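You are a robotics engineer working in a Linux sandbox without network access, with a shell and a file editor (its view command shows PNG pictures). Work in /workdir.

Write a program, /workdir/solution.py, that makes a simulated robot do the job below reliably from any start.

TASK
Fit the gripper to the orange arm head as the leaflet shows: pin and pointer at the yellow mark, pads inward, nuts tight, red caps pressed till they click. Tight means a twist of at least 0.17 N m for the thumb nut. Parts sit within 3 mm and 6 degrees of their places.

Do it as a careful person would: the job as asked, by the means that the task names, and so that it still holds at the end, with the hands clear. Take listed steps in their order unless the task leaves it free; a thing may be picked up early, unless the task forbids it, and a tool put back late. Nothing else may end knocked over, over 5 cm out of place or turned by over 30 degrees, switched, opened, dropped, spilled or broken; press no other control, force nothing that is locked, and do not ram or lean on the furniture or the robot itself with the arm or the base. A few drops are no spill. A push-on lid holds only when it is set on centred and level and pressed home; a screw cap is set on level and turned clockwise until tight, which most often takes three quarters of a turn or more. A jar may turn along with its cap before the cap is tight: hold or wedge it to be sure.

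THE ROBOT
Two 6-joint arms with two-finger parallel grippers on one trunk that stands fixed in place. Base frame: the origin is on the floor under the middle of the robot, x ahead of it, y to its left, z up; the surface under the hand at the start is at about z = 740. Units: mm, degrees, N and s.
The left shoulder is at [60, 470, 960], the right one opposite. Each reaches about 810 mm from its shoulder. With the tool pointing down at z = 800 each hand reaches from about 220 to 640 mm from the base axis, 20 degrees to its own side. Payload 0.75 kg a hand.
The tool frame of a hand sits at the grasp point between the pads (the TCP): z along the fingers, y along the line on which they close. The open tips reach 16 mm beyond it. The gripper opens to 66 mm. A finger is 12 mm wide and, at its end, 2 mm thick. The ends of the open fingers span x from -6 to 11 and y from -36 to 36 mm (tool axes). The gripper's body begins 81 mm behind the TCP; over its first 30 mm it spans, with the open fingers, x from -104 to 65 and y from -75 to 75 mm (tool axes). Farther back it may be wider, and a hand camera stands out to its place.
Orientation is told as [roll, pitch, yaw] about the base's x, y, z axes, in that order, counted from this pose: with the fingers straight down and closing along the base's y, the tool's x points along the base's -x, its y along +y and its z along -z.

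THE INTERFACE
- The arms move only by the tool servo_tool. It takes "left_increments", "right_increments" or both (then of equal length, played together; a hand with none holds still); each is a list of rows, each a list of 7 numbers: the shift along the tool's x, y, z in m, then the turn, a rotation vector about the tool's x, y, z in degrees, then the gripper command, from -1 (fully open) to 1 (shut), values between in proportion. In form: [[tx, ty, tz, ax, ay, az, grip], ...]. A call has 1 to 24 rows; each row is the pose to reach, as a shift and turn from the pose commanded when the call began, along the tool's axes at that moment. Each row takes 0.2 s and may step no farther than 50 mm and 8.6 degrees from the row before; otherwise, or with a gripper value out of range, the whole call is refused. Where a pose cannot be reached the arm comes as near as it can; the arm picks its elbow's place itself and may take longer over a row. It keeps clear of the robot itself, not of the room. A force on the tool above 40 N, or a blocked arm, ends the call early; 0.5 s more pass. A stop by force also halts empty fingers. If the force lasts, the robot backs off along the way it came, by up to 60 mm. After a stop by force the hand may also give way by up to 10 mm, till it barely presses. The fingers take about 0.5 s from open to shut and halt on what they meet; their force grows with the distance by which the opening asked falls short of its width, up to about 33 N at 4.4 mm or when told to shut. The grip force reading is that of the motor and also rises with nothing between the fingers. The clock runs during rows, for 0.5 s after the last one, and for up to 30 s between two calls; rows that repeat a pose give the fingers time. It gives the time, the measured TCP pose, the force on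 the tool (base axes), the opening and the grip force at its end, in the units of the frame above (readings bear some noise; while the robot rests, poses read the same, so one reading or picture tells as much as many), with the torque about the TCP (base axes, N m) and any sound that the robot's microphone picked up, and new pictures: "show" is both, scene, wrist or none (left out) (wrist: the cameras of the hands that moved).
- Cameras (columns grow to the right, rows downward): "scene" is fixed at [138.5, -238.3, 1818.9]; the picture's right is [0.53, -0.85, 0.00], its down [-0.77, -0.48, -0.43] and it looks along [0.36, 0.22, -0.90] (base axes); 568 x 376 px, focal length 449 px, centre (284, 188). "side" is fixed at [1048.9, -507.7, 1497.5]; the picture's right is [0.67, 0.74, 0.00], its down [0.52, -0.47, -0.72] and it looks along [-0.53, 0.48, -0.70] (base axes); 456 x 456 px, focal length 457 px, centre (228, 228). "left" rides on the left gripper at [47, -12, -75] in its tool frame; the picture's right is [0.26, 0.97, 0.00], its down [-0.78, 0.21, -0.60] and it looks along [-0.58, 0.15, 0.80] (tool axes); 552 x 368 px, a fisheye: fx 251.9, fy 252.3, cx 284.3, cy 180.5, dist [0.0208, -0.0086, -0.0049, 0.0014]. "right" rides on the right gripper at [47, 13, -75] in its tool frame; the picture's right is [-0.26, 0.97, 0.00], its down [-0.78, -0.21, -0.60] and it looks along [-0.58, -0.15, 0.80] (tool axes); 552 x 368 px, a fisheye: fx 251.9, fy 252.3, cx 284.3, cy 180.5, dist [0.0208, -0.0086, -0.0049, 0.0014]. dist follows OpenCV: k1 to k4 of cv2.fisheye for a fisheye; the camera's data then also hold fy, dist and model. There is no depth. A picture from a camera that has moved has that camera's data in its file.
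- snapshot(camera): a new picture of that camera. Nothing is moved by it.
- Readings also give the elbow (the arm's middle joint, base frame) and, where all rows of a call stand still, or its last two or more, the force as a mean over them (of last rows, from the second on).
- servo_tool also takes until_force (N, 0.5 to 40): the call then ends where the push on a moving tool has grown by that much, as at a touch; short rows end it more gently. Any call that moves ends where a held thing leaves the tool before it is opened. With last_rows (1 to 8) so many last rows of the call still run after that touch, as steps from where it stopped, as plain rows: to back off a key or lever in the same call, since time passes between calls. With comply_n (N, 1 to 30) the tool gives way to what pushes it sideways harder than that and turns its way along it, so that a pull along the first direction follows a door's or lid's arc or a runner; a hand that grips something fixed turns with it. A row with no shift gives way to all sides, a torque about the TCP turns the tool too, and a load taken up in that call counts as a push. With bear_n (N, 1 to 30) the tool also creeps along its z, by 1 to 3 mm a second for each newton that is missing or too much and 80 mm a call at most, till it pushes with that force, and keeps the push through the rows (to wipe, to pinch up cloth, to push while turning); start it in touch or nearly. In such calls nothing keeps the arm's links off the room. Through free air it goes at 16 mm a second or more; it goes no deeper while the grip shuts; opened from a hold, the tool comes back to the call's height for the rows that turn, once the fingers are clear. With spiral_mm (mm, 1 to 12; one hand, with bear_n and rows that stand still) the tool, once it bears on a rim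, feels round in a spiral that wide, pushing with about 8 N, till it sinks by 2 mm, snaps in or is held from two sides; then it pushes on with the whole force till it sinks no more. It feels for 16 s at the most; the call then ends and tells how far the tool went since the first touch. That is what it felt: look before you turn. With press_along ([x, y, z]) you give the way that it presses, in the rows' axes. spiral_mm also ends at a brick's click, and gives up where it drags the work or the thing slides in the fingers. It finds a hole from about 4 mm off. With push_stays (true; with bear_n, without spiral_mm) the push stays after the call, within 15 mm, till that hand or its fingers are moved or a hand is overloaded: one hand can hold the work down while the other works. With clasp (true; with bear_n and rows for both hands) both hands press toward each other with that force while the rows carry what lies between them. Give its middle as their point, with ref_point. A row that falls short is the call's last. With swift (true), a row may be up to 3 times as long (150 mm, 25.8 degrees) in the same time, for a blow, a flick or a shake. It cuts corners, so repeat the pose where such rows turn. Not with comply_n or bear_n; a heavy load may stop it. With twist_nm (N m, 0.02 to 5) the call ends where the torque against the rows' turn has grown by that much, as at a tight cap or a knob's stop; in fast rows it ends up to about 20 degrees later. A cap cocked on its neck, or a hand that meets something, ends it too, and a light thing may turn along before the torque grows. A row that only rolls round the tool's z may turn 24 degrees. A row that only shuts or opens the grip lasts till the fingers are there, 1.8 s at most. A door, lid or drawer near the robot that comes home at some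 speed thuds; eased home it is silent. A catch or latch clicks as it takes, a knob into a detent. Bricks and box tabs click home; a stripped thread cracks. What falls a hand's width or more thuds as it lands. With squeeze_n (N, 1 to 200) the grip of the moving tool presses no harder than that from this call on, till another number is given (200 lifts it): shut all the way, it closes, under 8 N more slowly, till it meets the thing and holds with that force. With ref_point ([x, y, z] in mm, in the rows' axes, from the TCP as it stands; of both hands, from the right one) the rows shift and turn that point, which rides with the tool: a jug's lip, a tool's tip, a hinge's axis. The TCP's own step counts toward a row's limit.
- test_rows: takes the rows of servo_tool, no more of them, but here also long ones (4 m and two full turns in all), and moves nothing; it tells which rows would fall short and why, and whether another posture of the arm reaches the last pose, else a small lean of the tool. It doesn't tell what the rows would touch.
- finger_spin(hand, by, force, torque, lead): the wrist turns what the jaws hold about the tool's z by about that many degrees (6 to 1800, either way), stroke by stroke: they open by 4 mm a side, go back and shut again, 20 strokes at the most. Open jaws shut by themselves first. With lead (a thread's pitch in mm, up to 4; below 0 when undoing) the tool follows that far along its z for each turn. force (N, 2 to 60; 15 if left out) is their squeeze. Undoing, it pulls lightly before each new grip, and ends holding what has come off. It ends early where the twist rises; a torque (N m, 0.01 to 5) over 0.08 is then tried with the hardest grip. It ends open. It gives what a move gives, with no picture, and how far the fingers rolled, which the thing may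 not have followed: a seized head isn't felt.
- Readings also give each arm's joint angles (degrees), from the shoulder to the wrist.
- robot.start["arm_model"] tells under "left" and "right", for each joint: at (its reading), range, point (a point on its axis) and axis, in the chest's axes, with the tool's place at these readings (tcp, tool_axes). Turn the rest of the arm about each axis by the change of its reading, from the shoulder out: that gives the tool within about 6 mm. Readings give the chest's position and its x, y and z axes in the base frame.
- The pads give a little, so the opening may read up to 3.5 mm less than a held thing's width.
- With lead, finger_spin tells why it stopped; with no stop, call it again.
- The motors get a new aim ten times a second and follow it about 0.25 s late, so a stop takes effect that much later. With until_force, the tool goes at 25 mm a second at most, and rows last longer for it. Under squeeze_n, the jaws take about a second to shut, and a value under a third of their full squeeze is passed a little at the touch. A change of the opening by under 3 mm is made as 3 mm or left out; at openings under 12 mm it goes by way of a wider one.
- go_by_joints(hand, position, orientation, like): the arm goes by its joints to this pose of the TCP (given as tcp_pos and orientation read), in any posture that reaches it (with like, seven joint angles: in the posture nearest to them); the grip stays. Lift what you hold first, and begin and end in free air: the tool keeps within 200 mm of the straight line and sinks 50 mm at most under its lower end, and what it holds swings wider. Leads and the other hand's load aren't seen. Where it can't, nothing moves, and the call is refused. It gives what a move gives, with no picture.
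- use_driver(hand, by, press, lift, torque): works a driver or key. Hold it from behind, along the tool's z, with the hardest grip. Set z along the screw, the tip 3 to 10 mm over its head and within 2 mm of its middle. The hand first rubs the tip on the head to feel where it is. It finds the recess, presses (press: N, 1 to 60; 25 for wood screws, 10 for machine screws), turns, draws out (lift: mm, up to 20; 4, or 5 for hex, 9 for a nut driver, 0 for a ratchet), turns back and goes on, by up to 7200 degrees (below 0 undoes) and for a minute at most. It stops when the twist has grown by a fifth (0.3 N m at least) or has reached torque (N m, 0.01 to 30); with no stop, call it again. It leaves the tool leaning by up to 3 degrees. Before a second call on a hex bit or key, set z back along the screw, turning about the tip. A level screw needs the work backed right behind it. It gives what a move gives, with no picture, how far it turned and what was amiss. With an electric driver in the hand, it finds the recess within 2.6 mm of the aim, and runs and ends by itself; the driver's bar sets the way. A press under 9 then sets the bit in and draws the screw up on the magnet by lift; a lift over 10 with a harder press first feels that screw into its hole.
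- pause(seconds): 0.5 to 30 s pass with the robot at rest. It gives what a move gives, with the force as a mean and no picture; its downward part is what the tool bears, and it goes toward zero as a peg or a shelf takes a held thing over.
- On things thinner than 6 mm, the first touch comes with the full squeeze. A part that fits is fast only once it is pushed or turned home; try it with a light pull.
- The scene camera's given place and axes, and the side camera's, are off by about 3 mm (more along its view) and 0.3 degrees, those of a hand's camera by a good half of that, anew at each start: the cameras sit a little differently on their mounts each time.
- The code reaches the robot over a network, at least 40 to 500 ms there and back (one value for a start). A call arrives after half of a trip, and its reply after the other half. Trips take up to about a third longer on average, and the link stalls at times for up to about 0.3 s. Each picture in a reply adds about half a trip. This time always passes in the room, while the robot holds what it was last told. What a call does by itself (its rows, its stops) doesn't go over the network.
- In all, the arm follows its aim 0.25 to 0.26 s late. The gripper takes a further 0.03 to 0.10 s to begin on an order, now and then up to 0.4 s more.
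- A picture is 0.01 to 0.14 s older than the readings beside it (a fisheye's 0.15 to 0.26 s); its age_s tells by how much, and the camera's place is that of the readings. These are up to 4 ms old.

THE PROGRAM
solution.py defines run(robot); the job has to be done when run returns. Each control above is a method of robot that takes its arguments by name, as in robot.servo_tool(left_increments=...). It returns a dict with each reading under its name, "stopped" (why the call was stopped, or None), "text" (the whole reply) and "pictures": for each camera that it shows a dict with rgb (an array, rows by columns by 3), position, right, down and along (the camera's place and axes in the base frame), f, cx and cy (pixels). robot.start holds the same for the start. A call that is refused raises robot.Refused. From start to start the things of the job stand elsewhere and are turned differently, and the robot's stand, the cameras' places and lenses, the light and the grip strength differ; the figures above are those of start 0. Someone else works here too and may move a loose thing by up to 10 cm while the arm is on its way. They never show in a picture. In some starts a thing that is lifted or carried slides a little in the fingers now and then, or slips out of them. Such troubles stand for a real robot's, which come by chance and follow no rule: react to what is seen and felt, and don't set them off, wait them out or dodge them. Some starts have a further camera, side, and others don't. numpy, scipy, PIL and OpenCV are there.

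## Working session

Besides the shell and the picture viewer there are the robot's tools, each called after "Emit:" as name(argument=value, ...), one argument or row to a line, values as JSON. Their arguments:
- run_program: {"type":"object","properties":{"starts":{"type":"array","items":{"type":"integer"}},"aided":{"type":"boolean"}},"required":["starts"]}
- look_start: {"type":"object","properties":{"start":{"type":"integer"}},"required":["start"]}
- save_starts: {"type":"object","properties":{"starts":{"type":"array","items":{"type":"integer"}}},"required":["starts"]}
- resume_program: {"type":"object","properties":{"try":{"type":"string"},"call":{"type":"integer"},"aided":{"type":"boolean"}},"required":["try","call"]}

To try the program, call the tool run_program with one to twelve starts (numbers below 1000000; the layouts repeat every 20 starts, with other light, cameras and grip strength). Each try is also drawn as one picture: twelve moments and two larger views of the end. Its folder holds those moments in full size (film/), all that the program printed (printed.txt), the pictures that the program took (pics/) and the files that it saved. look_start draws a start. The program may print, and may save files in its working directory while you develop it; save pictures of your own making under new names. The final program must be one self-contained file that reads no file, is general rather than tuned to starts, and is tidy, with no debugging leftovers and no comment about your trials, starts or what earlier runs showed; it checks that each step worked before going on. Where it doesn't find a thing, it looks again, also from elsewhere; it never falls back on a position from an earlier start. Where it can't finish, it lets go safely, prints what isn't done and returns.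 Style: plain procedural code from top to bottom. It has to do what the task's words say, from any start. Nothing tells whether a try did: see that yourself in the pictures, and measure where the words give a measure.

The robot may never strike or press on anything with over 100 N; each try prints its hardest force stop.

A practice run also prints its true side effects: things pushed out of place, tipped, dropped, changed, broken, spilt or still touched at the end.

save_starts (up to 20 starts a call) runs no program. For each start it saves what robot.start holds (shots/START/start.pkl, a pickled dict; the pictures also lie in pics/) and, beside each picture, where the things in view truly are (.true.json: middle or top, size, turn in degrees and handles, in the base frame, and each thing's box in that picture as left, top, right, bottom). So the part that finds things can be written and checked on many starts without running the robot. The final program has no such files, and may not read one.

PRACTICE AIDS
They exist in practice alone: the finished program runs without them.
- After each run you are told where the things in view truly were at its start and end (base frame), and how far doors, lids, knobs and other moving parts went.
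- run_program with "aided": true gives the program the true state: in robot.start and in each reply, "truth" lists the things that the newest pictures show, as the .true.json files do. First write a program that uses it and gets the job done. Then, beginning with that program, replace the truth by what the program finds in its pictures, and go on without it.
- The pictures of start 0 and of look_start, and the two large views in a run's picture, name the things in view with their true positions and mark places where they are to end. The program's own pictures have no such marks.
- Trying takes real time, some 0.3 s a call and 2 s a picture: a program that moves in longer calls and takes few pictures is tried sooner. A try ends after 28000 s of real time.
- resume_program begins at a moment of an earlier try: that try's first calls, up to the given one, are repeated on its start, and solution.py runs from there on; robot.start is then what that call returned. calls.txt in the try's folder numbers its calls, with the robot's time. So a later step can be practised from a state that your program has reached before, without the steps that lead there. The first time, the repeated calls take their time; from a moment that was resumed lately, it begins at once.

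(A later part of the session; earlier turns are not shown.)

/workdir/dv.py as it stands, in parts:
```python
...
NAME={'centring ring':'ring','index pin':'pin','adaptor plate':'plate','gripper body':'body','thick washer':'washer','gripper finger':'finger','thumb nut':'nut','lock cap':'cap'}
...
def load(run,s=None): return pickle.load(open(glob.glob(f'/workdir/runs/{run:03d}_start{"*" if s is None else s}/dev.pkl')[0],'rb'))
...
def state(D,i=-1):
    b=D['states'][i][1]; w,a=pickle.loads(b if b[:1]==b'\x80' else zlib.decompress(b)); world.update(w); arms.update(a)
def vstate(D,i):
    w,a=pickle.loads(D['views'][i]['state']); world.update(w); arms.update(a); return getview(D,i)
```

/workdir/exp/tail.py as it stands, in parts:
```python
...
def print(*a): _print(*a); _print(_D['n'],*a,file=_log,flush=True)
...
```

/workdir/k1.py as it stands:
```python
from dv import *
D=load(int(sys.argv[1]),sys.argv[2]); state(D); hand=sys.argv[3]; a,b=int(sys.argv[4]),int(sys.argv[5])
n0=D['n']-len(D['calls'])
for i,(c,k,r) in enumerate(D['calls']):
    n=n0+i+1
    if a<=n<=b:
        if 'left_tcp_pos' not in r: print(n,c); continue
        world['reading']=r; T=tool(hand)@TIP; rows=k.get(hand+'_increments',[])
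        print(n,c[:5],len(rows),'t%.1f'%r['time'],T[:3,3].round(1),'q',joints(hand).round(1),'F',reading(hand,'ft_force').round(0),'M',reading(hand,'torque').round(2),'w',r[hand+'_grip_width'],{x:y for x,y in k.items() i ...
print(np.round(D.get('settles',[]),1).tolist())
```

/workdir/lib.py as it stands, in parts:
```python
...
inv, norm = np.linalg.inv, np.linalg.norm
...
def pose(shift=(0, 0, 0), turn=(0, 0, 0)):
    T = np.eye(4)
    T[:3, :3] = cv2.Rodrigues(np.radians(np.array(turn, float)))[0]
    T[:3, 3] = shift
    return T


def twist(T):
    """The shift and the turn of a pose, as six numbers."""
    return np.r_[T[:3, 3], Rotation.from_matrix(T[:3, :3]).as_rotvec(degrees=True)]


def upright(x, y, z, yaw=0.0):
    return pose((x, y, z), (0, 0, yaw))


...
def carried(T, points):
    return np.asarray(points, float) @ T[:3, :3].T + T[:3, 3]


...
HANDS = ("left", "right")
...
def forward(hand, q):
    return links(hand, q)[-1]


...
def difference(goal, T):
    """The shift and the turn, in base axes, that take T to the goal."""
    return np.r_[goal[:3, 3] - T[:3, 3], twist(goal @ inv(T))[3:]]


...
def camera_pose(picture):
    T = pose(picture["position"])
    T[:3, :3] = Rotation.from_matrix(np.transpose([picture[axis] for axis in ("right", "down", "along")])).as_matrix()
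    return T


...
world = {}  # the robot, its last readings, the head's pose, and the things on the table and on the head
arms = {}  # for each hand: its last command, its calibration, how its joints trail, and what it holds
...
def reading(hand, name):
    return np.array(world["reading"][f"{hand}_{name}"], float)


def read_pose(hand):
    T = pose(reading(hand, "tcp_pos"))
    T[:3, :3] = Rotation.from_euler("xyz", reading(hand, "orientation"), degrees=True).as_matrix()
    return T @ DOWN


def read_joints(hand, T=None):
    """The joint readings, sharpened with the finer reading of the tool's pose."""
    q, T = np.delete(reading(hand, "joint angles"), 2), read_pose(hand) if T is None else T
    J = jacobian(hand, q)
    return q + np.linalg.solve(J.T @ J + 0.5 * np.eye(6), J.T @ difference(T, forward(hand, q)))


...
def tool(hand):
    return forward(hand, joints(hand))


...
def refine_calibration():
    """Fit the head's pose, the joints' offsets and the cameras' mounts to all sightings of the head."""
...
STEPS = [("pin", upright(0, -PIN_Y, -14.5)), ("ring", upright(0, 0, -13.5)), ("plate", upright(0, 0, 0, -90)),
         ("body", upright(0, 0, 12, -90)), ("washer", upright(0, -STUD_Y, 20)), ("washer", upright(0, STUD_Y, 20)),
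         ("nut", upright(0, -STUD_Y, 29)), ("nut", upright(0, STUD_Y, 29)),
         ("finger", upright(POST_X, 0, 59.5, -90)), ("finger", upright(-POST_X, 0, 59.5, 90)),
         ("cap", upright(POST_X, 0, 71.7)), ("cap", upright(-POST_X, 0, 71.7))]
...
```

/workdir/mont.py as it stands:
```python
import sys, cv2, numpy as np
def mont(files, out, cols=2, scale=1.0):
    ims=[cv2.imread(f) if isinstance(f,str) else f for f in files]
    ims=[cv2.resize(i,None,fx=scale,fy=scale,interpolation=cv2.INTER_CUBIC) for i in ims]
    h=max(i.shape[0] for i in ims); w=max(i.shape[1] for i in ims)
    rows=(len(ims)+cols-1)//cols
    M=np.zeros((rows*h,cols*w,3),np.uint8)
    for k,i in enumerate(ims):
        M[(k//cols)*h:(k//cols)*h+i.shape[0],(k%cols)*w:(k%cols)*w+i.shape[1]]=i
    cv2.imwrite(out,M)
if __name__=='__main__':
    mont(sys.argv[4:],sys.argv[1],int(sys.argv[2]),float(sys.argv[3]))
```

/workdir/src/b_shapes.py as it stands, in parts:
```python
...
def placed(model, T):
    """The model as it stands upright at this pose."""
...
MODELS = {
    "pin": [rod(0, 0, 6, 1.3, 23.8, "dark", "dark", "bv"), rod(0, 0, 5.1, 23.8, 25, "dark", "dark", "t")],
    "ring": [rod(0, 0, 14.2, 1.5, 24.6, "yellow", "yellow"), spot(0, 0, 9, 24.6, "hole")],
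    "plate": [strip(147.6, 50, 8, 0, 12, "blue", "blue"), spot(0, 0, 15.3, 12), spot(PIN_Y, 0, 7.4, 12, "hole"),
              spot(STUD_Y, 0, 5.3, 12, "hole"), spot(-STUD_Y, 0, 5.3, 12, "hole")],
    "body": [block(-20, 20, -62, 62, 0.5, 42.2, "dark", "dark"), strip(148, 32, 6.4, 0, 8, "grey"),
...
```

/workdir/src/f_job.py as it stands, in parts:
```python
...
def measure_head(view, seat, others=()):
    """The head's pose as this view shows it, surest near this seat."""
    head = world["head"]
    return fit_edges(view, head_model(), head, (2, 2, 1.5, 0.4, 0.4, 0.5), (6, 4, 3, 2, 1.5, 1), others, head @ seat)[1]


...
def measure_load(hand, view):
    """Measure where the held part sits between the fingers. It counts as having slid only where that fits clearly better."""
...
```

View /workdir/view/a.png

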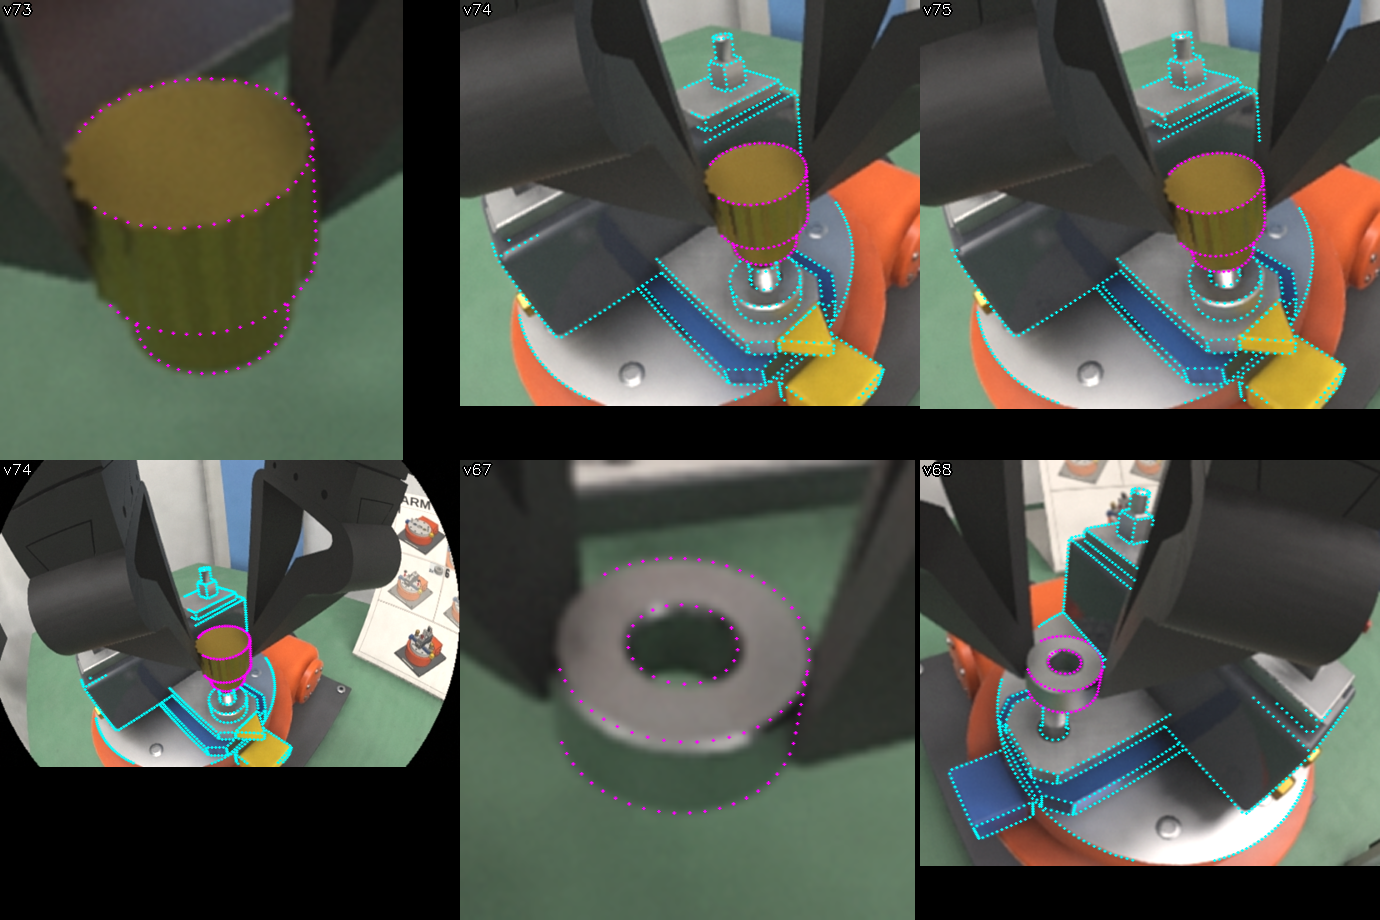

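```bash
cd /workdir && cat > e1.py <<'E'
from dv import *
HP={0:(490,20)}; HP.update({k:(440,70) for k in (3,5,16)}); HP.update({7:(490,-30),11:(490,120),12:(490,70),14:(490,70),13:(540,-30),18:(540,-80)})
def true_head(s): return upright(*HP.get(s%20,(490,20)),840)
def true_of(v,kind,T):
    ts=[t for t in v['truth'] or [] if NAME.get(t['name'])==kind]
    if not ts: return None
    t=min(ts,key=lambda t:norm(np.array(t['centre'])-T[:3,3])); return t
if __name__=='__main__':
  out=[]
  for d in sorted(glob.glob('runs/%03d_start*'%int(sys.argv[1]))):
    s=int(d.split('start')[1]); D=pickle.load(open(d+'/dev.pkl','rb'))
    for i in range(len(D['views'])):
        w,a=pickle.loads(D['views'][i]['state']); h=D['views'][i]['cam']
        if h not in HANDS or not a[h]['load']: continue
        v=vstate(D,i); L=arms[h]['load']; T=v['tool']@L['pose']; seat=STEPS[len(world['fitted'])][1]
        if norm((inv(world['head']@seat)@T)[:2,3])>10: continue
        world['reading']=[c[2] for c in D['calls'][:D['views'][i]['call']] if 'left_tcp_pos' in c[2]][-1]
        try: f=measure_load(h,v)
        except Trouble: continue
        T=v['tool']@L['pose']; H=measure_head(v,seat,placed(MODELS[L['kind']],T)); t=true_of(v,L['kind'],T)
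        if t is None: continue
        W=true_head(s)@inv(H); k=L['kind']
        mid=dict(pin=12.5,ring=12.5,plate=6,body=34.5,washer=4.5,nut=12,finger=27.5,cap=8.5)[k]
        c=carried(W@T,{'body':(6,0,mid),'finger':(0,-8,mid)}.get(k,(0,0,mid))); e=c-np.array(t['centre']); eye=(W@v['pose'])[:3,3]
        los=(c-eye)/norm(c-eye); lat=np.cross(los,[0,0,1]); lat/=norm(lat); up=np.cross(lat,los)
        print(s,i,k,h[0],'lean',L['lean'],'f%.2f'%f,'err los %.1f lat %.1f up %.1f'%(e@los,e@lat,e@up),e.round(1),'dip %.0f'%np.degrees(np.arcsin(-los[2])),'z%.0f'%(inv(H@seat)@T)[2,3])
        out.append((s,i,k,v['lens'],e@los,e@lat,e@up))
  for k in MODELS:
    x=np.array([o[4:] for o in out if o[2]==k])
    if len(x): print(k,len(x),x.mean(0),x.std(0))
E
python e1.py 20 > e1.txt; grep -v "^[0-9]" e1.txt; grep "nut\|cap" e1.txt
```

```text
pin 28 [1.27 0.38 0.42] [1.69 0.72 0.7 ]
ring 22 [ 2.21  0.08 -0.31] [0.85 0.35 0.38]
plate 18 [-0.17  0.07  0.06] [1.01 0.45 0.55]
body 15 [ 0.39 -0.61 -0.6 ] [0.58 0.44 0.66]
washer 24 [-0.31  0.49 -0.58] [1.19 0.69 0.55]
nut 14 [-1.08  0.37 -0.15] [0.52 0.6  0.29]
finger 8 [ 0.32  0.31 -0.13] [1.71 0.73 0.6 ]
cap 6 [-0.52  0.53  0.09] [0.78 0.26 0.3 ]
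40 74 nut r lean 24 f0.79 err los -0.9 lat 0.6 up -0.0 [ 0.  -0.9  0.5] dip 42 z15
40 75 nut r lean 24 f0.79 err los -1.1 lat 0.8 up -0.4 [-0.  -1.3  0.4] dip 42 z8
42 67 nut r lean 24 f0.80 err los -0.8 lat 1.7 up -0.6 [ 0.7 -1.8  0.1] dip 42 z15
42 68 nut r lean 24 f0.81 err los -1.2 lat 0.4 up 0.3 [-0.1 -0.8  1. ] dip 41 z9
43 56 nut r lean 24 f0.82 err los -0.9 lat -0.1 up -0.4 [-0.4 -0.8  0.3] dip 41 z13
43 57 nut r lean 24 f0.82 err los -1.0 lat 0.7 up 0.1 [ 0.4 -0.9  0.7] dip 40 z9
47 62 nut r lean 8 f0.70 err los 0.1 lat 0.5 up -0.2 [ 0.3 -0.4 -0.2] dip 57 z13
47 63 nut r lean 8 f0.69 err los -1.3 lat 0.8 up -0.5 [-0.1 -1.3  0.8] dip 57 z8
47 71 nut r lean 31 f0.84 err los -1.3 lat 0.4 up 0.0 [-0.  -1.1  0.8] dip 36 z14
47 72 nut r lean 31 f0.82 err los -1.8 lat 0.1 up 0.2 [-0.4 -1.3  1.2] dip 36 z8
47 94 cap r lean 72 f0.97 err los -1.8 lat 0.7 up 0.6 [ 1.  -1.7  0.5] dip -4 z15
47 99 cap r lean 16 f0.95 err los -0.1 lat 0.8 up 0.3 [ 0.2 -0.8  0.3] dip 49 z16
51 66 nut l lean 31 f0.85 err los -0.9 lat 0.3 up -0.2 [-0.9  0.   0.4] dip 34 z14
51 67 nut l lean 31 f0.85 err los -0.4 lat 0.3 up 0.2 [-0.3 -0.2  0.4] dip 34 z7
51 77 nut l lean 0 f0.74 err los -1.6 lat -0.9 up -0.7 [-1.3  0.9  1.2] dip 64 z15
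51 78 nut l lean 0 f0.78 err los -2.0 lat -0.5 up -0.1 [-0.9  0.6  1.8] dip 63 z9
51 106 cap l lean 79 f0.80 err los -1.3 lat 0.1 up -0.1 [ 0.2  1.2 -0.4] dip -14 z14
51 111 cap r lean 50 f0.94 err los 0.2 lat 0.5 up 0.1 [ 0.4 -0.4  0. ] dip 16 z15
51 112 cap r lean 50 f1.00 err los 0.2 lat 0.2 up -0.2 [ 0.2 -0.2 -0.2] dip 14 z25
51 117 cap l lean -36 f0.96 err los -0.2 lat 0.8 up -0.2 [-0.3 -0.8  0.2] dip 79 z17
nut 14 [-1.08  0.37 -0.15] [0.52 0.6  0.29]
cap 6 [-0.52  0.53  0.09] [0.78 0.26 0.3 ]
```

```bash
cd /workdir && cat > e2.py <<'E'
from e1 import *
s=int(sys.argv[1]); D=load(20,s)
for i in map(int,sys.argv[2:]):
    v=vstate(D,i); h=v['cam']; L=arms[h]['load']; seat=STEPS[len(world['fitted'])][1]
    world['reading']=[c[2] for c in D['calls'][:D['views'][i]['call']] if 'left_tcp_pos' in c[2]][-1]
    measure_load(h,v); T=v['tool']@L['pose']; H=measure_head(v,seat,placed(MODELS[L['kind']],T))
    print(i,(inv(H@seat)@T)[:3,3],'tool diff',difference(v['tool'],tool(h)),true_of(v,L['kind'],T)['centre'],world['head'][:3,3])
E
python e2.py 40 74 75; python e2.py 42 67 68;  python e2.py 43 56 57; python k1.py 20 40 right 333 346 | cut -c1-260
```

```text
74 [ 2.12  0.17 14.55] tool diff [ 1.33  0.7   0.15  0.17 -0.21 -0.06] [492.0, -39.0, 895.0] [489.02  19.64 839.99]
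75 [2.04 1.79 8.41] tool diff [ 1.35  0.76  0.1   0.19 -0.2  -0.03] [492.0, -37.0, 889.0] [489.02  19.64 839.99]
67 [ 1.58 -0.82 15.1 ] tool diff [ 1.59  0.78 -0.14  0.25 -0.14 -0.14] [491.0, -39.0, 896.0] [491.41  21.8  839.68]
68 [2.01 2.3  9.01] tool diff [ 1.74  0.54 -0.08  0.15 -0.21 -0.07] [492.0, -37.0, 889.0] [491.41  21.8  839.68]
56 [-0.53  1.24 13.3 ] tool diff [-1.17  1.17  0.65  0.07  0.01  0.04] [440.0, 12.0, 894.0] [442.66  64.54 839.92]
57 [-0.54  5.22  8.72] tool diff [-0.96  1.26  0.82  0.12 -0.01  0.05] [439.0, 16.0, 889.0] [442.66  64.54 839.92]
333 servo 19 t651.7 [489.1 -38.9 906.8] q [ 42.9  38.4  61.8   7.9  57.  -20.4] F [-0.  0.  1.] M [0.01 0.08 0.06] w 23.0 {}  
334 servo 2 t652.8 [491.6 -43.7 895. ] q [ 42.4  39.   62.7   8.1  56.  -19.9] F [-2. -1.  1.] M [ 0.01 -0.01  0.04] w 23.0 {}  
335 servo 2 t653.8 [491.2 -40.3 896.5] q [ 42.6  38.9  62.8   8.3  55.4 -20.4] F [ 4.  5. -3.] M [-0.02  0.05 -0.05] w 23.0 {}  
336 snapshot
337 servo 2 t655.3 [490.8 -38.9 896.9] q [ 42.7  38.9  62.8   8.3  55.2 -20.3] F [-6. -5. -1.] M [-0.01 -0.05  0.09] w 23.0 {}  
338 servo 2 t656.4 [491.6 -40.  895.8] q [ 42.8  39.2  62.3   7.7  55.8 -19.8] F [-6. -7. -2.] M [ 0.03 -0.02  0.02] w 23.0 {}  
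339 servo 2 t657.4 [490.5 -40.3 894.9] q [ 42.8  39.3  62.3   7.8  56.  -19.7] F [3. 4. 0.] M [-0.01  0.02 -0.02] w 23.0 {}  
340 servo 2 t658.5 [489.7 -39.6 894.9] q [ 42.8  39.2  62.4   8.1  56.  -20.3] F [-3. -1. -1.] M [-0.06  0.06 -0.06] w 23.0 {}  
341 servo 4 t659.9 [490.7 -38.8 890.3] q [ 42.8  39.4  63.1   8.2  54.6 -20.3] F [-0.  0.  3.] M [-0.04  0.13  0.07] w 23.0 {}  
342 servo 6 t661.8 [491.  -38.7 890.2] q [ 42.8  39.4  63.1   8.2  54.5 -20.2] F [-1. -1.  6.] M [-0.14  0.09  0.07] w 23.0 {'bear_n': 5}  
343 snapshot
344 servo 5 t663.9 [493.7 -41.5 890.6] q [ 48.4  40.4  61.3 -13.5  57.   33.9] F [-4. -6.  7.] M [-0.02  0.04  0.1 ] w 23.0 {}  
345 servo 3 t665.4 [489.5 -40.3 880.1] q [ 48.8  41.5  61.2 -13.6  57.5  34.5] F [ 0. -1.  1.] M [ 0.04 -0.02  0.07] w 31.2 {}  
346 servo 8 t667.7 [470.8 -49.2 905.3] q [ 49.7  37.4  63.1 -13.2  61.8  34.6] F [ 1.  2. -3.] M [ 0.03 -0.05 -0.05] w 31.2 {}  
[[0.0, 1.3], [2.0, 0.6], [2.0, 0.4], [2.0, 1.0], [2.0, 0.5], [0.0, 0.4], [0.0, 1.1], [1.0, 0.8], [0.0, 0.7], [2.0, 0.6], [0.0, 0.4], [1.0, 1.1], [2.0, 0.6], [2.0, 0.7], [2.0, 1.1], [2.0, 0.5], [0.0, 1.9], [3.0, 0.3], [1.0, 0.6], [1.0, 0.7], [1.0, 1.7], [2.0, 0
```

```bash
cd /workdir && cat > e3.py <<'E'
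from e1 import *
for s in (40,42,43,47,51):
    D=load(20,s); out={h:[] for h in HANDS}
    for i,v in enumerate(D['views']):
        h=v['cam']
        if h not in HANDS: continue
        world['reading']=[c[2] for c in D['calls'][:v['call']] if 'left_tcp_pos' in c[2]][-1]
        w,a=pickle.loads(v['state'])
        out[h].append(twist(inv(read_pose(h))@camera_pose(v['lens'])@inv(a[h]['given mount'])))
    for h in HANDS: x=np.array(out[h]); print(s,h,len(x),np.median(x,0),x.std(0), twist(a[h]['given mount']))
    if s==40: print(np.array(out['right']))
print(D['calls'][D['views'][3]['call']-1][2].keys())
E
python e3.py
```

```text
40 left 52 [-0.14 -0.63 -0.25  0.05  0.06 -0.03] [0.58 0.75 0.25 0.09 0.09 0.05] [ 47.55 -11.65 -76.56 -31.22 -23.9   72.55]
40 right 26 [-0.8  -0.45  0.39  0.06 -0.14  0.01] [0.62 0.53 0.28 0.05 0.07 0.04] [ 46.83  13.76 -76.31 -25.71 -33.21 100.92]
[[-0.95 -0.95  0.79  0.1  -0.21 -0.01]
 [-0.01 -0.13  0.29  0.07 -0.01  0.08]
 [-1.5  -2.23  0.87  0.23 -0.24 -0.04]
 [-1.38 -1.67  0.88  0.08 -0.17 -0.06]
 [-0.4  -0.46  0.39  0.01 -0.13  0.01]
 [ 0.21  0.06  0.06 -0.   -0.02 -0.04]
 [ 0.08 -0.09  0.41 -0.02 -0.04  0.01]
 [ 0.01  0.19  0.37  0.04 -0.08  0.02]
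 [ 0.17  0.11  0.05  0.05 -0.03 -0.04]
 [ 0.08 -0.03  0.32  0.07 -0.07  0.03]
 [-0.17 -0.2  -0.14  0.07 -0.08  0.04]
 [-0.8  -0.5   0.43 -0.02 -0.17 -0.03]
 [-0.97 -0.61  0.5   0.08 -0.16 -0.02]
 [-0.89 -0.63  0.37  0.03 -0.16  0.06]
 [-0.05 -0.24  0.3   0.01 -0.06 -0.03]
 [-0.07 -0.11  0.15  0.05 -0.11  0.01]
 [-0.09 -0.12  0.1  -0.01 -0.07 -0.04]
 [-0.8  -0.46  0.17  0.05 -0.11 -0.08]
 [ 0.62 -0.11 -0.1   0.08  0.    0.05]
 [-1.28 -0.71  0.75  0.07 -0.22  0.01]
 [-1.49 -0.76  0.65  0.07 -0.15 -0.03]
 [-1.28 -0.82  0.39  0.11 -0.21  0.01]
 [-1.31 -0.81  0.47  0.03 -0.23 -0.02]
 [-0.99 -0.43  0.72  0.07 -0.2   0.04]
 [-1.11 -0.44  0.45  0.07 -0.14  0.08]
 [-0.94 -0.72  0.76  0.04 -0.14  0.05]]
42 left 45 [-0.16 -0.65 -0.11  0.01  0.09  0.02] [0.51 0.51 0.31 0.05 0.08 0.03] [ 47.52 -11.31 -76.59 -31.24 -24.01  72.42]
42 right 26 [-0.82 -0.93  0.47  0.09 -0.05  0.02] [0.35 0.49 0.31 0.04 0.05 0.04] [ 46.66  13.41 -76.28 -25.77 -33.28 100.82]
43 left 38 [-1.06  0.33  0.37 -0.05 -0.02  0.03] [0.58 0.59 0.37 0.04 0.05 0.03] [ 47.8  -13.4  -77.09 -31.12 -24.03  72.43]
43 right 22 [-0.85  1.13 -0.05 -0.   -0.05  0.02] [0.41 0.57 0.24 0.03 0.03 0.03] [ 48.69  12.07 -76.21 -25.62 -33.38 100.78]
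47 left 34 [-0.3   0.34  0.51  0.01 -0.05 -0.06] [0.79 0.51 0.37 0.06 0.07 0.04] [ 46.58 -12.75 -76.45 -31.07 -23.98  72.52]
47 right 66 [ 0.25  0.13 -0.07 -0.04 -0.01  0.02] [0.48 0.53 0.42 0.07 0.05 0.05] [ 47.02  11.77 -75.85 -25.59 -33.41 100.8 ]
51 left 78 [ 0.59 -0.08 -0.02  0.02  0.01 -0.03] [0.65 0.43 0.39 0.04 0.04 0.03] [ 46.55 -11.85 -76.48 -31.17 -23.97  72.46]
51 right 40 [ 0.   -0.47  0.81 -0.03 -0.05 -0.02] [0.37 0.46 0.45 0.04 0.04 0.03] [ 46.1   12.78 -76.46 -25.61 -33.35 100.82]
dict_keys(['stopped', 'text', 'taken', 'truth'])
```

```bash
cd /workdir && cat > e4.py <<'E'
from e1 import *
for s,h in ((40,'right'),(51,'left'),(47,'right')):
    D=load(20,s); R=[]
    for i,v in enumerate(D['views']):
        if h!=v['cam']: continue
        world['reading']=[c[2] for c in D['calls'][:v['call']] if 'left_tcp_pos' in c[2]][-1]
        w,a=pickle.loads(v['state'])
        q=read_joints(h); raw=np.delete(reading(h,'joint angles'),2); C=camera_pose(v['lens']); R.append((read_pose(h),C,q,raw))
        if s==40: print(i,q.round(0),'tcp-raw',(q-raw).round(2),'pic-tcp',(v['joints']-q).round(2),difference(C@inv(a[h]['given mount']),read_pose(h)).round(1))
    for name,src in (('tcp',lambda r:r[0]),('raw',lambda r:forward(h,r[3]))):
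      for mode in ('mount','base+mount'):
        f=lambda x:np.concatenate([difference(r[1],(pose(x[6:9],x[9:]) if len(x)>6 else np.eye(4))@src(r)@a[h]['given mount']@pose(x[:3],x[3:6]))*[1,1,1,5,5,5] for r in R])
        x=least_squares(f,np.zeros(6 if mode=='mount' else 12)).x; print(s,h,name,mode,x,f(x).reshape(-1,6).std(0))
E
python e4.py
```

```text
9 [48. 39. 45.  0. 70. -0.] tcp-raw [-0.01 -0.   -0.06  0.03 -0.    0.08] pic-tcp [-0.07  0.14 -0.14 -0.06 -0.22 -0.04] [ 1.5  0.3 -0.3  0.1 -0.2 -0. ]
10 [ 64.  47.  41. -33.  87.  81.] tcp-raw [ 0.01  0.02  0.05 -0.    0.04 -0.  ] pic-tcp [-0.02  0.02 -0.   -0.    0.02  0.06] [ 0.1 -0.2 -0.2 -0.  -0.  -0.1]
11 [ 32.  45.  43.  38.  85. -82.] tcp-raw [ 0.02 -0.02  0.01  0.04  0.04 -0.02] pic-tcp [ 0.09  0.24 -0.39  0.17 -0.43  0.07] [ 1.4  2.4  0.3  0.3 -0.1 -0.1]
12 [ 42.  47.  41.  21.  72. -44.] tcp-raw [ 0.01  0.01  0.03  0.05 -0.06  0.04] pic-tcp [-0.01  0.28 -0.38  0.04 -0.34 -0.03] [ 1.8  1.4 -0.2  0.2 -0.1  0. ]
13 [ 53.  47.  42. -13.  72.  43.] tcp-raw [-0.02 -0.01  0.   -0.    0.03  0.06] pic-tcp [-0.05  0.02  0.01 -0.06 -0.06 -0.  ] [ 0.6 -0.3 -0.2  0.  -0.1 -0. ]
14 [ 46. -10. 112.   4.  77.  47.] tcp-raw [-0.01 -0.    0.04 -0.03 -0.01  0.02] pic-tcp [ 0.04 -0.01  0.02 -0.   -0.01 -0.  ] [-0.2  0.1 -0.1  0.  -0.   0. ]
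15 [32.  8. 91.  4. 80. 33.] tcp-raw [-0.03  0.02 -0.03 -0.01 -0.04  0.05] pic-tcp [ 0.    0.    0.07 -0.01 -0.06  0.  ] [-0.1 -0.1 -0.4  0.  -0.  -0. ]
16 [26. 24. 67.  2. 83. 27.] tcp-raw [ 0.03 -0.04 -0.    0.04 -0.03  0.03] pic-tcp [ 0.04  0.03  0.03 -0.04 -0.06  0.04] [ 0.   0.2 -0.4 -0.  -0.1 -0. ]
55 [ 38.  26.  94. -10.  47.  47.] tcp-raw [-0.04 -0.01  0.05  0.04  0.    0.07] pic-tcp [ 0.03  0.01  0.   -0.03  0.01  0.01] [-0.1  0.1 -0.1 -0.1 -0.   0. ]
56 [ 37.  35.  94. -11.  38.  48.] tcp-raw [-0.01 -0.    0.03  0.03 -0.01  0.02] pic-tcp [ 0.01  0.04 -0.   -0.04 -0.02  0.05] [-0.  -0.  -0.3 -0.1 -0.1 -0. ]
57 [ 37.  35.  93. -12.  39.  49.] tcp-raw [-0.    0.08 -0.03  0.03 -0.05  0.  ] pic-tcp [-0.02 -0.02  0.01 -0.04  0.01  0.04] [ 0.1 -0.2  0.2 -0.1 -0.1 -0.1]
58 [44. 44. 52.  4. 66. -1.] tcp-raw [-0.03  0.04 -0.05 -0.05 -0.04  0.04] pic-tcp [-0.05  0.1  -0.11  0.   -0.15 -0.05] [ 1.   0.3 -0.2  0.1 -0.1  0. ]
59 [44. 46. 55.  3. 63.  0.] tcp-raw [-0.04 -0.02  0.02 -0.   -0.    0.03] pic-tcp [-0.04  0.12 -0.15 -0.06 -0.16 -0.02] [ 1.2  0.3 -0.2  0.1 -0.2 -0. ]
60 [44. 42. 53.  3. 69.  0.] tcp-raw [-0.02  0.03 -0.01 -0.01 -0.04  0.01] pic-tcp [-0.06  0.1  -0.13 -0.01 -0.15  0.01] [ 1.1  0.2 -0.1  0.1 -0.1 -0.1]
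61 [ 11.  14. 114.   4.  52.  -3.] tcp-raw [ 0.04 -0.06 -0.03  0.06 -0.01  0.05] pic-tcp [-0.02  0.04  0.02 -0.02 -0.07 -0.03] [ 0.1 -0.2 -0.3  0.  -0.1  0. ]
62 [ 11.  21. 120.   4.  38.  -3.] tcp-raw [-0.02  0.03 -0.01  0.02  0.02 -0.01] pic-tcp [-0.01  0.01  0.02 -0.02 -0.09  0.01] [ 0.1 -0.1 -0.2 -0.  -0.1 -0. ]
63 [ 11.  21. 119.   4.  39.  -3.] tcp-raw [ 0.02 -0.05 -0.01  0.05 -0.03  0.06] pic-tcp [-0.01  0.01  0.01 -0.01 -0.05 -0.03] [ 0.1 -0.1 -0.1  0.  -0.1  0. ]
64 [60. 59. 47.  5. 77. 14.] tcp-raw [ 0.05  0.04  0.06  0.02 -0.04  0.04] pic-tcp [-0.04  0.07 -0.1  -0.07 -0.1  -0.07] [ 0.9  0.2 -0.3  0.  -0.1  0.1]
71 [ 39.  22. 100. -25.  52.  86.] tcp-raw [ 0.    0.03  0.08 -0.03 -0.   -0.02] pic-tcp [ 0.07 -0.01  0.03  0.03  0.06  0.06] [-0.6  0.2 -0.1 -0.   0.  -0.1]
72 [ 29.  41.  83.  24.  36. -45.] tcp-raw [-0.05 -0.02  0.02  0.02  0.01  0.03] pic-tcp [ 0.02  0.18 -0.26  0.06 -0.16 -0.01] [ 1.4  0.9 -0.1  0.2 -0.2 -0. ]
73 [ 29.  41.  82.  24.  37. -44.] tcp-raw [-0.02  0.    0.08  0.02 -0.04  0.01] pic-tcp [ 0.02  0.18 -0.3   0.03 -0.14 -0.  ] [ 1.5  0.9  0.   0.1 -0.1 -0. ]
74 [ 41.  38.  63.  12.  55. -21.] tcp-raw [-0.06  0.   -0.01  0.04  0.01  0.  ] pic-tcp [-0.03  0.15 -0.22 -0.01 -0.19  0.  ] [ 1.4  0.7  0.2  0.1 -0.2 -0.1]
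75 [ 42.  39.  64.  12.  54. -21.] tcp-raw [ 0.03 -0.02  0.04 -0.    0.    0.07] pic-tcp [-0.04  0.16 -0.23  0.03 -0.19 -0.04] [ 1.4  0.7  0.1  0.2 -0.2 -0. ]
76 [44. 32. 73.  4. 43. -1.] tcp-raw [-0.   -0.01 -0.    0.01 -0.02 -0.  ] pic-tcp [-0.03  0.15 -0.17 -0.03 -0.17  0.02] [ 1.2  0.5 -0.1  0.1 -0.2 -0.1]
77 [44. 32. 73.  4. 43. -1.] tcp-raw [-0.01 -0.03 -0.04  0.03 -0.06  0.02] pic-tcp [-0.04  0.13 -0.19 -0.02 -0.12  0.04] [ 1.2  0.5  0.2  0.1 -0.1 -0.1]
78 [44. 32. 73.  4. 43. -1.] tcp-raw [-0.   -0.05 -0.02 -0.   -0.05  0.03] pic-tcp [-0.06  0.16 -0.18 -0.01 -0.15 -0.  ] [ 1.4  0.3 -0.2  0.1 -0.1 -0.1]
40 right tcp mount [-0.3   0.11  0.72 -0.13 -0.02 -0.01] [0.58 0.33 0.2  0.19 0.32 0.21]
40 right tcp base+mount [-1.41 -0.75  0.8  -0.13 -0.06 -0.07 -0.2   2.74  1.35  0.08  0.03 -0.01] [0.11 0.16 0.24 0.15 0.18 0.18]
40 right raw mount [-0.3   0.09  0.78 -0.17 -0.04  0.04] [0.6  0.36 0.33 0.26 0.42 0.23]
40 right raw base+mount [-1.39 -0.62  0.9  -0.19 -0.07 -0.03 -0.56  2.66  1.35  0.08  0.04 -0.02] [0.23 0.26 0.41 0.22 0.29 0.21]
51 left tcp mount [ 0.01 -0.43 -0.3   0.01  0.   -0.03] [0.43 0.38 0.34 0.2  0.23 0.17]
51 left tcp base+mount [-0.46 -1.22  0.46  0.01  0.   -0.04  0.41  0.84  1.17  0.01  0.   -0.01] [0.17 0.18 0.25 0.2  0.23 0.17]
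51 left raw mount [ 0.01 -0.45 -0.34 -0.03  0.03 -0.06] [0.46 0.4  0.41 0.22 0.29 0.23]
51 left raw base+mount [-0.47 -1.26  0.39 -0.04  0.02 -0.07  0.44  0.94  1.15  0.02  0.   -0.  ] [0.24 0.22 0.34 0.22 0.29 0.23]
47 right tcp mount [ 0.22 -0.18 -0.24 -0.    0.02  0.04] [0.35 0.3  0.42 0.24 0.33 0.23]
47 right tcp base+mount [ 0.67 -0.53  0.17 -0.03  0.03  0.03 -0.52 -1.13  0.7  -0.02  0.04 -0.  ] [0.2  0.18 0.41 0.22 0.33 0.23]
47 right raw mount [ 0.27 -0.13 -0.24 -0.05 -0.    0.09] [0.39 0.33 0.48 0.3  0.34 0.23]
47 right raw base+mount [ 0.74 -0.52  0.15 -0.07  0.02  0.08 -0.35 -1.06  0.67 -0.02  0.04 -0.02] [0.22 0.26 0.46 0.28 0.34 0.23]
```

```bash
cd /workdir && cat > e5.py <<'E'
from e1 import *
M={h:[] for h in HANDS}
for d in sorted(glob.glob('runs/020_start*')):
  s=int(d.split('start')[1]); D=load(20,s); Q={}
  for h in HANDS:
    R=[]
    for i,v in enumerate(D['views']):
        if h!=v['cam']: continue
        world['reading']=[c[2] for c in D['calls'][:v['call']] if 'left_tcp_pos' in c[2]][-1]
        w,a=pickle.loads(v['state']); C=camera_pose(v['lens']); R.append((read_pose(h),C)); Q[tuple(v['joints'])]=read_joints(h)
    f=lambda x:np.concatenate([difference(r[1],pose(x[6:9])@r[0]@a[h]['given mount']@pose(x[:3],x[3:6]))*[1,1,1,5,5,5] for r in R])
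    x=least_squares(f,np.zeros(9)).x; m=a[h]['given mount']@pose(x[:3],x[3:6]); print(s,h[0],'mount',twist(m),'base',x[6:],f(x).reshape(-1,6).std(0))
  state(D,0); old={h:(twist(arms[h]['mount']),arms[h]['offsets']) for h in HANDS}; oh=world['head']
  world['sightings']=[(h,Q[tuple(q)],T,w) for h,q,T,w in world['sightings']]; refine_calibration(); refine_calibration()
  for h in HANDS: print('     ',h[0],'old',*old[h],'new',twist(arms[h]['mount']),arms[h]['offsets'])
  print('      head',(oh-true_head(s))[:3,3],(world['head']-true_head(s))[:3,3])
E
python e5.py
```

```text
40 l mount [ 47.22 -12.49 -75.25 -31.14 -23.91  72.51] base [-0.48  0.88  1.48] [0.16 0.18 0.16 0.27 0.34 0.19]
40 r mount [ 47.24  12.43 -75.29 -25.78 -33.34 100.88] base [0.18 1.27 0.85] [0.11 0.15 0.16 0.19 0.32 0.21]
      l old [ 47.   -12.11 -76.01 -31.37 -23.88  72.57] [ 0.82 -0.03  0.11 -1.57 -0.54  0.79] new [ 46.67 -12.9  -75.37 -31.33 -23.97  72.56] [ 0.97  0.02 -0.13 -1.67 -0.29  1.02]
      r old [ 46.01  13.38 -76.01 -25.75 -33.41 100.86] [ 1.27  0.54 -0.43 -4.02  0.63  0.7 ] new [ 46.35  11.99 -75.   -25.69 -33.62 100.83] [ 1.24  0.29 -0.09 -3.89  0.46  0.56]
      head [-0.98 -0.36 -0.01] [-1.49 -2.09 -0.12]
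41 l mount [ 47.12 -12.51 -75.47 -31.21 -23.96  72.38] base [-0.69  0.38  0.96] [0.15 0.15 0.21 0.18 0.24 0.19]
41 r mount [ 46.92  12.47 -75.86 -25.73 -33.37 100.69] base [-0.47  0.88  0.12] [0.16 0.16 0.12 0.18 0.16 0.15]
      l old [ 45.8  -11.87 -73.6  -31.32 -23.97  72.38] [-0.79  0.03 -0.06  2.73  0.9  -1.78] new [ 45.03 -11.91 -73.57 -31.37 -24.02  72.37] [-0.78  0.14 -0.28  2.69  1.08 -1.73]
      r old [ 47.51  12.6  -75.51 -25.77 -33.4  100.76] [ 0.73  0.33  0.01 -2.32  1.11 -1.11] new [ 47.03  11.79 -75.06 -25.76 -33.56 100.72] [ 0.75  0.4  -0.14 -2.31  1.01 -1.17]
      head [-3.49 -1.27  0.1 ] [-2.79 -1.53  0.05]
42 l mount [ 47.1  -12.44 -75.46 -31.18 -23.97  72.46] base [-0.17  0.88  1.24] [0.18 0.19 0.3  0.33 0.26 0.17]
42 r mount [ 47.26  12.42 -75.15 -25.77 -33.4  100.8 ] base [0.55 1.08 1.02] [0.17 0.14 0.16 0.25 0.17 0.19]
      l old [ 48.04 -11.45 -76.64 -31.2  -24.04  72.41] [-1.02 -0.16  0.38  2.34 -0.4   0.82] new [ 47.59 -12.43 -76.14 -31.12 -24.12  72.4 ] [-0.9  -0.17  0.31  2.22 -0.35  0.95]
      r old [ 46.99  13.69 -76.95 -25.97 -33.24 100.84] [-0.61  0.05 -0.    1.53  0.22  0.77] new [ 47.38  12.86 -76.39 -25.89 -33.37 100.82] [-0.69 -0.15  0.26  1.6   0.06  0.67]
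      head [ 1.41  1.8  -0.32] [ 0.99  0.25 -0.26]
43 l mount [ 47.1  -12.54 -75.68 -31.15 -24.01  72.46] base [-0.4  -0.82  1.05] [0.13 0.19 0.34 0.22 0.17 0.14]
43 r mount [ 47.44  12.6  -74.95 -25.66 -33.4  100.8 ] base [-1.07 -0.52  1.01] [0.19 0.14 0.21 0.17 0.12 0.14]
      l old [ 48.67 -12.27 -77.92 -31.14 -23.94  72.43] [-1.1   0.06 -0.43  4.26 -0.65 -0.74] new [ 48.13 -11.45 -76.51 -31.26 -23.93  72.43] [-1.05  0.02 -0.56  4.21 -0.49 -0.59]
      r old [ 47.31  12.   -76.17 -25.93 -33.54 100.75] [-0.87 -0.09  0.15  0.4   0.88 -1.71] new [ 46.28  12.32 -75.19 -26.06 -33.54 100.74] [-0.77 -0.09  0.06  0.37  1.04 -1.7 ]
      head [ 2.66 -5.46 -0.08] [ 2.69 -4.66 -0.2 ]
44 l mount [ 47.17 -12.45 -75.37 -31.13 -24.    72.38] base [ 0.89 -0.36  1.3 ] [0.14 0.11 0.16 0.2  0.18 0.14]
44 r mount [ 47.15  12.44 -75.61 -25.66 -33.38 100.71] base [ 0.61 -0.96  0.44] [0.15 0.08 0.15 0.15 0.23 0.16]
      l old [ 44.36 -13.47 -76.91 -31.18 -24.06  72.39] [ 0.54  0.49 -0.57  0.6  -1.49 -0.53] new [ 45.4  -13.03 -75.78 -31.22 -23.99  72.4 ] [ 0.48  0.39 -0.59  0.62 -1.46 -0.65]
      r old [ 45.72  10.6  -75.59 -25.63 -33.41 100.74] [-0.95  0.01 -0.06  0.45  1.42  2.27] new [ 45.96  11.6  -75.81 -25.71 -33.32 100.76] [-0.94  0.09 -0.07  0.38  1.47  2.37]
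      head [ 2.35 -6.09  0.09] [ 1.87 -5.22 -0.21]
47 l mount [ 47.18 -12.46 -75.43 -31.11 -24.01  72.46] base [ 0.63 -0.42  0.92] [0.21 0.22 0.26 0.25 0.23 0.19]
47 r mount [ 47.16  12.51 -75.39 -25.62 -33.4  100.84] base [ 0.15 -0.85  0.44] [0.19 0.18 0.41 0.24 0.33 0.23]
      l old [ 46.87 -12.44 -76.12 -31.05 -23.92  72.54] [-1.13  0.29 -0.24  2.27  1.11 -0.17] new [ 46.86 -12.33 -75.84 -31.04 -23.94  72.53] [-1.26  0.33 -0.29  2.37  1.07 -0.37]
      r old [ 45.26  10.19 -76.2  -25.74 -33.58 100.79] [-0.8  -0.25  0.32  2.76 -0.93 -1.64] new [ 45.22  10.91 -75.86 -25.79 -33.49 100.81] [-0.85 -0.27  0.37  2.76 -0.95 -1.52]
      head [0.55 1.51 0.08] [ 0.76  2.19 -0.06]
50 l mount [ 47.1  -12.54 -75.36 -31.15 -23.97  72.45] base [-0.66  0.77  1.27] [0.14 0.17 0.17 0.16 0.14 0.16]
50 r mount [ 47.11  12.48 -75.18 -25.68 -33.36 100.82] base [-0.14  1.16  0.92] [0.17 0.16 0.14 0.14 0.16 0.16]
      l old [ 47.43 -10.67 -77.65 -31.27 -23.76  72.46] [ 0.7  -0.12  0.53 -1.6  -0.74  2.49] new [ 46.04 -11.5  -77.27 -31.23 -23.92  72.44] [ 0.71  0.01  0.36 -1.62 -0.7   2.5 ]
      r old [ 47.99  14.27 -77.04 -25.73 -33.27 100.88] [-0.84 -0.12  0.11  1.91  0.91 -1.96] new [ 47.88  13.42 -76.5  -25.71 -33.41 100.85] [-0.9  -0.14  0.08  1.91  0.81 -2.06]
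      head [-2.06  1.42 -0.75] [-1.04  0.06 -0.84]
51 l mount [ 47.11 -12.48 -75.38 -31.15 -23.97  72.43] base [0.46 0.69 1.17] [0.17 0.18 0.24 0.2  0.23 0.17]
51 r mount [ 47.15  12.49 -75.41 -25.69 -33.36 100.81] base [0.95 0.28 0.6 ] [0.18 0.2  0.21 0.17 0.18 0.2 ]
      l old [ 48.   -11.02 -77.37 -31.24 -23.83  72.47] [ 0.4   0.15 -0.15  0.02 -1.27  2.49] new [ 48.5  -11.82 -76.72 -31.17 -23.81  72.49] [ 0.25  0.08 -0.16  0.13 -1.19  2.41]
      r old [ 46.57  12.42 -77.35 -25.58 -33.45 100.79] [ 0.35  0.28 -0.11 -2.41  0.33 -5.21] new [ 46.92  12.38 -77.13 -25.56 -33.45 100.79] [ 0.31  0.4  -0.26 -2.37  0.29 -5.3 ]
      head [ 3.89 -2.41 -0.09] [ 3.58 -2.59 -0.12]
52 l mount [ 47.07 -12.51 -75.41 -31.04 -24.    72.46] base [-0.78  0.21  1.03] [0.18 0.21 0.17 0.25 0.2  0.22]
52 r mount [ 47.04  12.43 -75.7  -25.57 -33.35 100.84] base [-0.57  0.85  0.33] [0.16 0.16 0.15 0.21 0.21 0.18]
      l old [ 45.79 -12.78 -74.8  -31.15 -24.06  72.46] [ 0.09  0.03  0.06 -0.02  1.94  0.41] new [ 45.12 -12.79 -74.05 -31.19 -24.08  72.46] [ 0.12 -0.05  0.03 -0.    2.06  0.49]
      r old [ 46.34  14.56 -75.54 -25.6  -33.37 100.76] [ 1.56  0.36 -0.16 -4.3   1.8   0.66] new [ 45.64  14.03 -75.26 -25.65 -33.45 100.74] [ 1.63  0.43 -0.28 -4.29  1.79  0.68]
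      head [-8.94 -0.27 -0.38] [-8.58 -0.27 -0.39]
53 l mount [ 47.08 -12.36 -75.52 -31.15 -23.93  72.43] base [ 0.7  -0.44  1.06] [0.17 0.14 0.16 0.26 0.19 0.22]
53 r mount [ 47.22  12.51 -75.35 -25.71 -33.35 100.79] base [ 0.45 -1.03  0.69] [0.23 0.17 0.4  0.32 0.22 0.35]
      l old [ 45.66 -14.27 -76.97 -31.32 -23.97  72.46] [ 0.9   0.17  0.17 -2.11  0.29 -0.82] new [ 45.91 -13.51 -76.54 -31.39 -23.89  72.47] [ 0.94  0.09  0.31 -2.08  0.15 -0.77]
      r old [ 47.09  12.94 -76.38 -25.73 -33.29 100.82] [-1.64 -0.03 -0.09  3.7   2.18 -0.51] new [ 47.46  13.58 -76.04 -25.82 -33.19 100.85] [-1.65 -0.17  0.09  3.68  2.22 -0.56]
      head [-3.76 -0.4  -0.03] [-4.43 -0.17  0.02]
57 l mount [ 47.23 -12.45 -75.36 -31.17 -23.94  72.36] base [-0.02  0.88  1.2 ] [0.16 0.17 0.19 0.19 0.22 0.15]
57 r mount [ 47.27  12.56 -75.39 -25.72 -33.35 100.7 ] base [0.91 0.79 0.79] [0.12 0.12 0.14 0.19 0.1  0.16]
      l old [ 46.15 -11.46 -74.36 -31.35 -23.97  72.36] [ 0.47  0.3  -0.27 -1.78 -0.07 -2.95] new [ 46.25 -11.88 -73.04 -31.32 -23.94  72.37] [ 0.44  0.15 -0.22 -1.75  0.   -3.05]
      r old [ 45.54  11.51 -74.91 -25.8  -33.34 100.73] [-0.88  0.13 -0.61  3.03  0.56 -5.17] new [ 45.86  11.35 -74.64 -25.78 -33.37 100.72] [-0.95  0.12 -0.56  3.06  0.35 -5.23]
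      head [1.18 2.98 0.41] [1.03 2.54 0.21]
58 l mount [ 47.15 -12.46 -75.42 -31.12 -23.98  72.36] base [ 0.05 -0.86  1.12] [0.15 0.18 0.15 0.16 0.2  0.15]
58 r mount [ 47.07  12.43 -75.66 -25.65 -33.33 100.73] base [-0.67 -0.82  0.37] [0.18 0.16 0.13 0.21 0.21 0.17]
      l old [ 45.87 -12.7  -75.33 -31.33 -23.92  72.44] [ 0.4   0.11 -0.04 -0.38  0.82  3.16] new [ 45.32 -11.95 -74.7  -31.45 -23.88  72.43] [ 0.32  0.03  0.08 -0.26  0.6   3.18]
      r old [ 47.11  10.34 -74.41 -25.7  -33.42 100.73] [ 0.73  0.25 -0.07 -2.27  1.47 -1.7 ] new [ 46.44  11.38 -74.19 -25.83 -33.3  100.75] [ 0.68  0.35 -0.24 -2.29  1.65 -1.78]
      head [-5.35 -1.86  0.19] [-4.58 -1.31  0.02]
```

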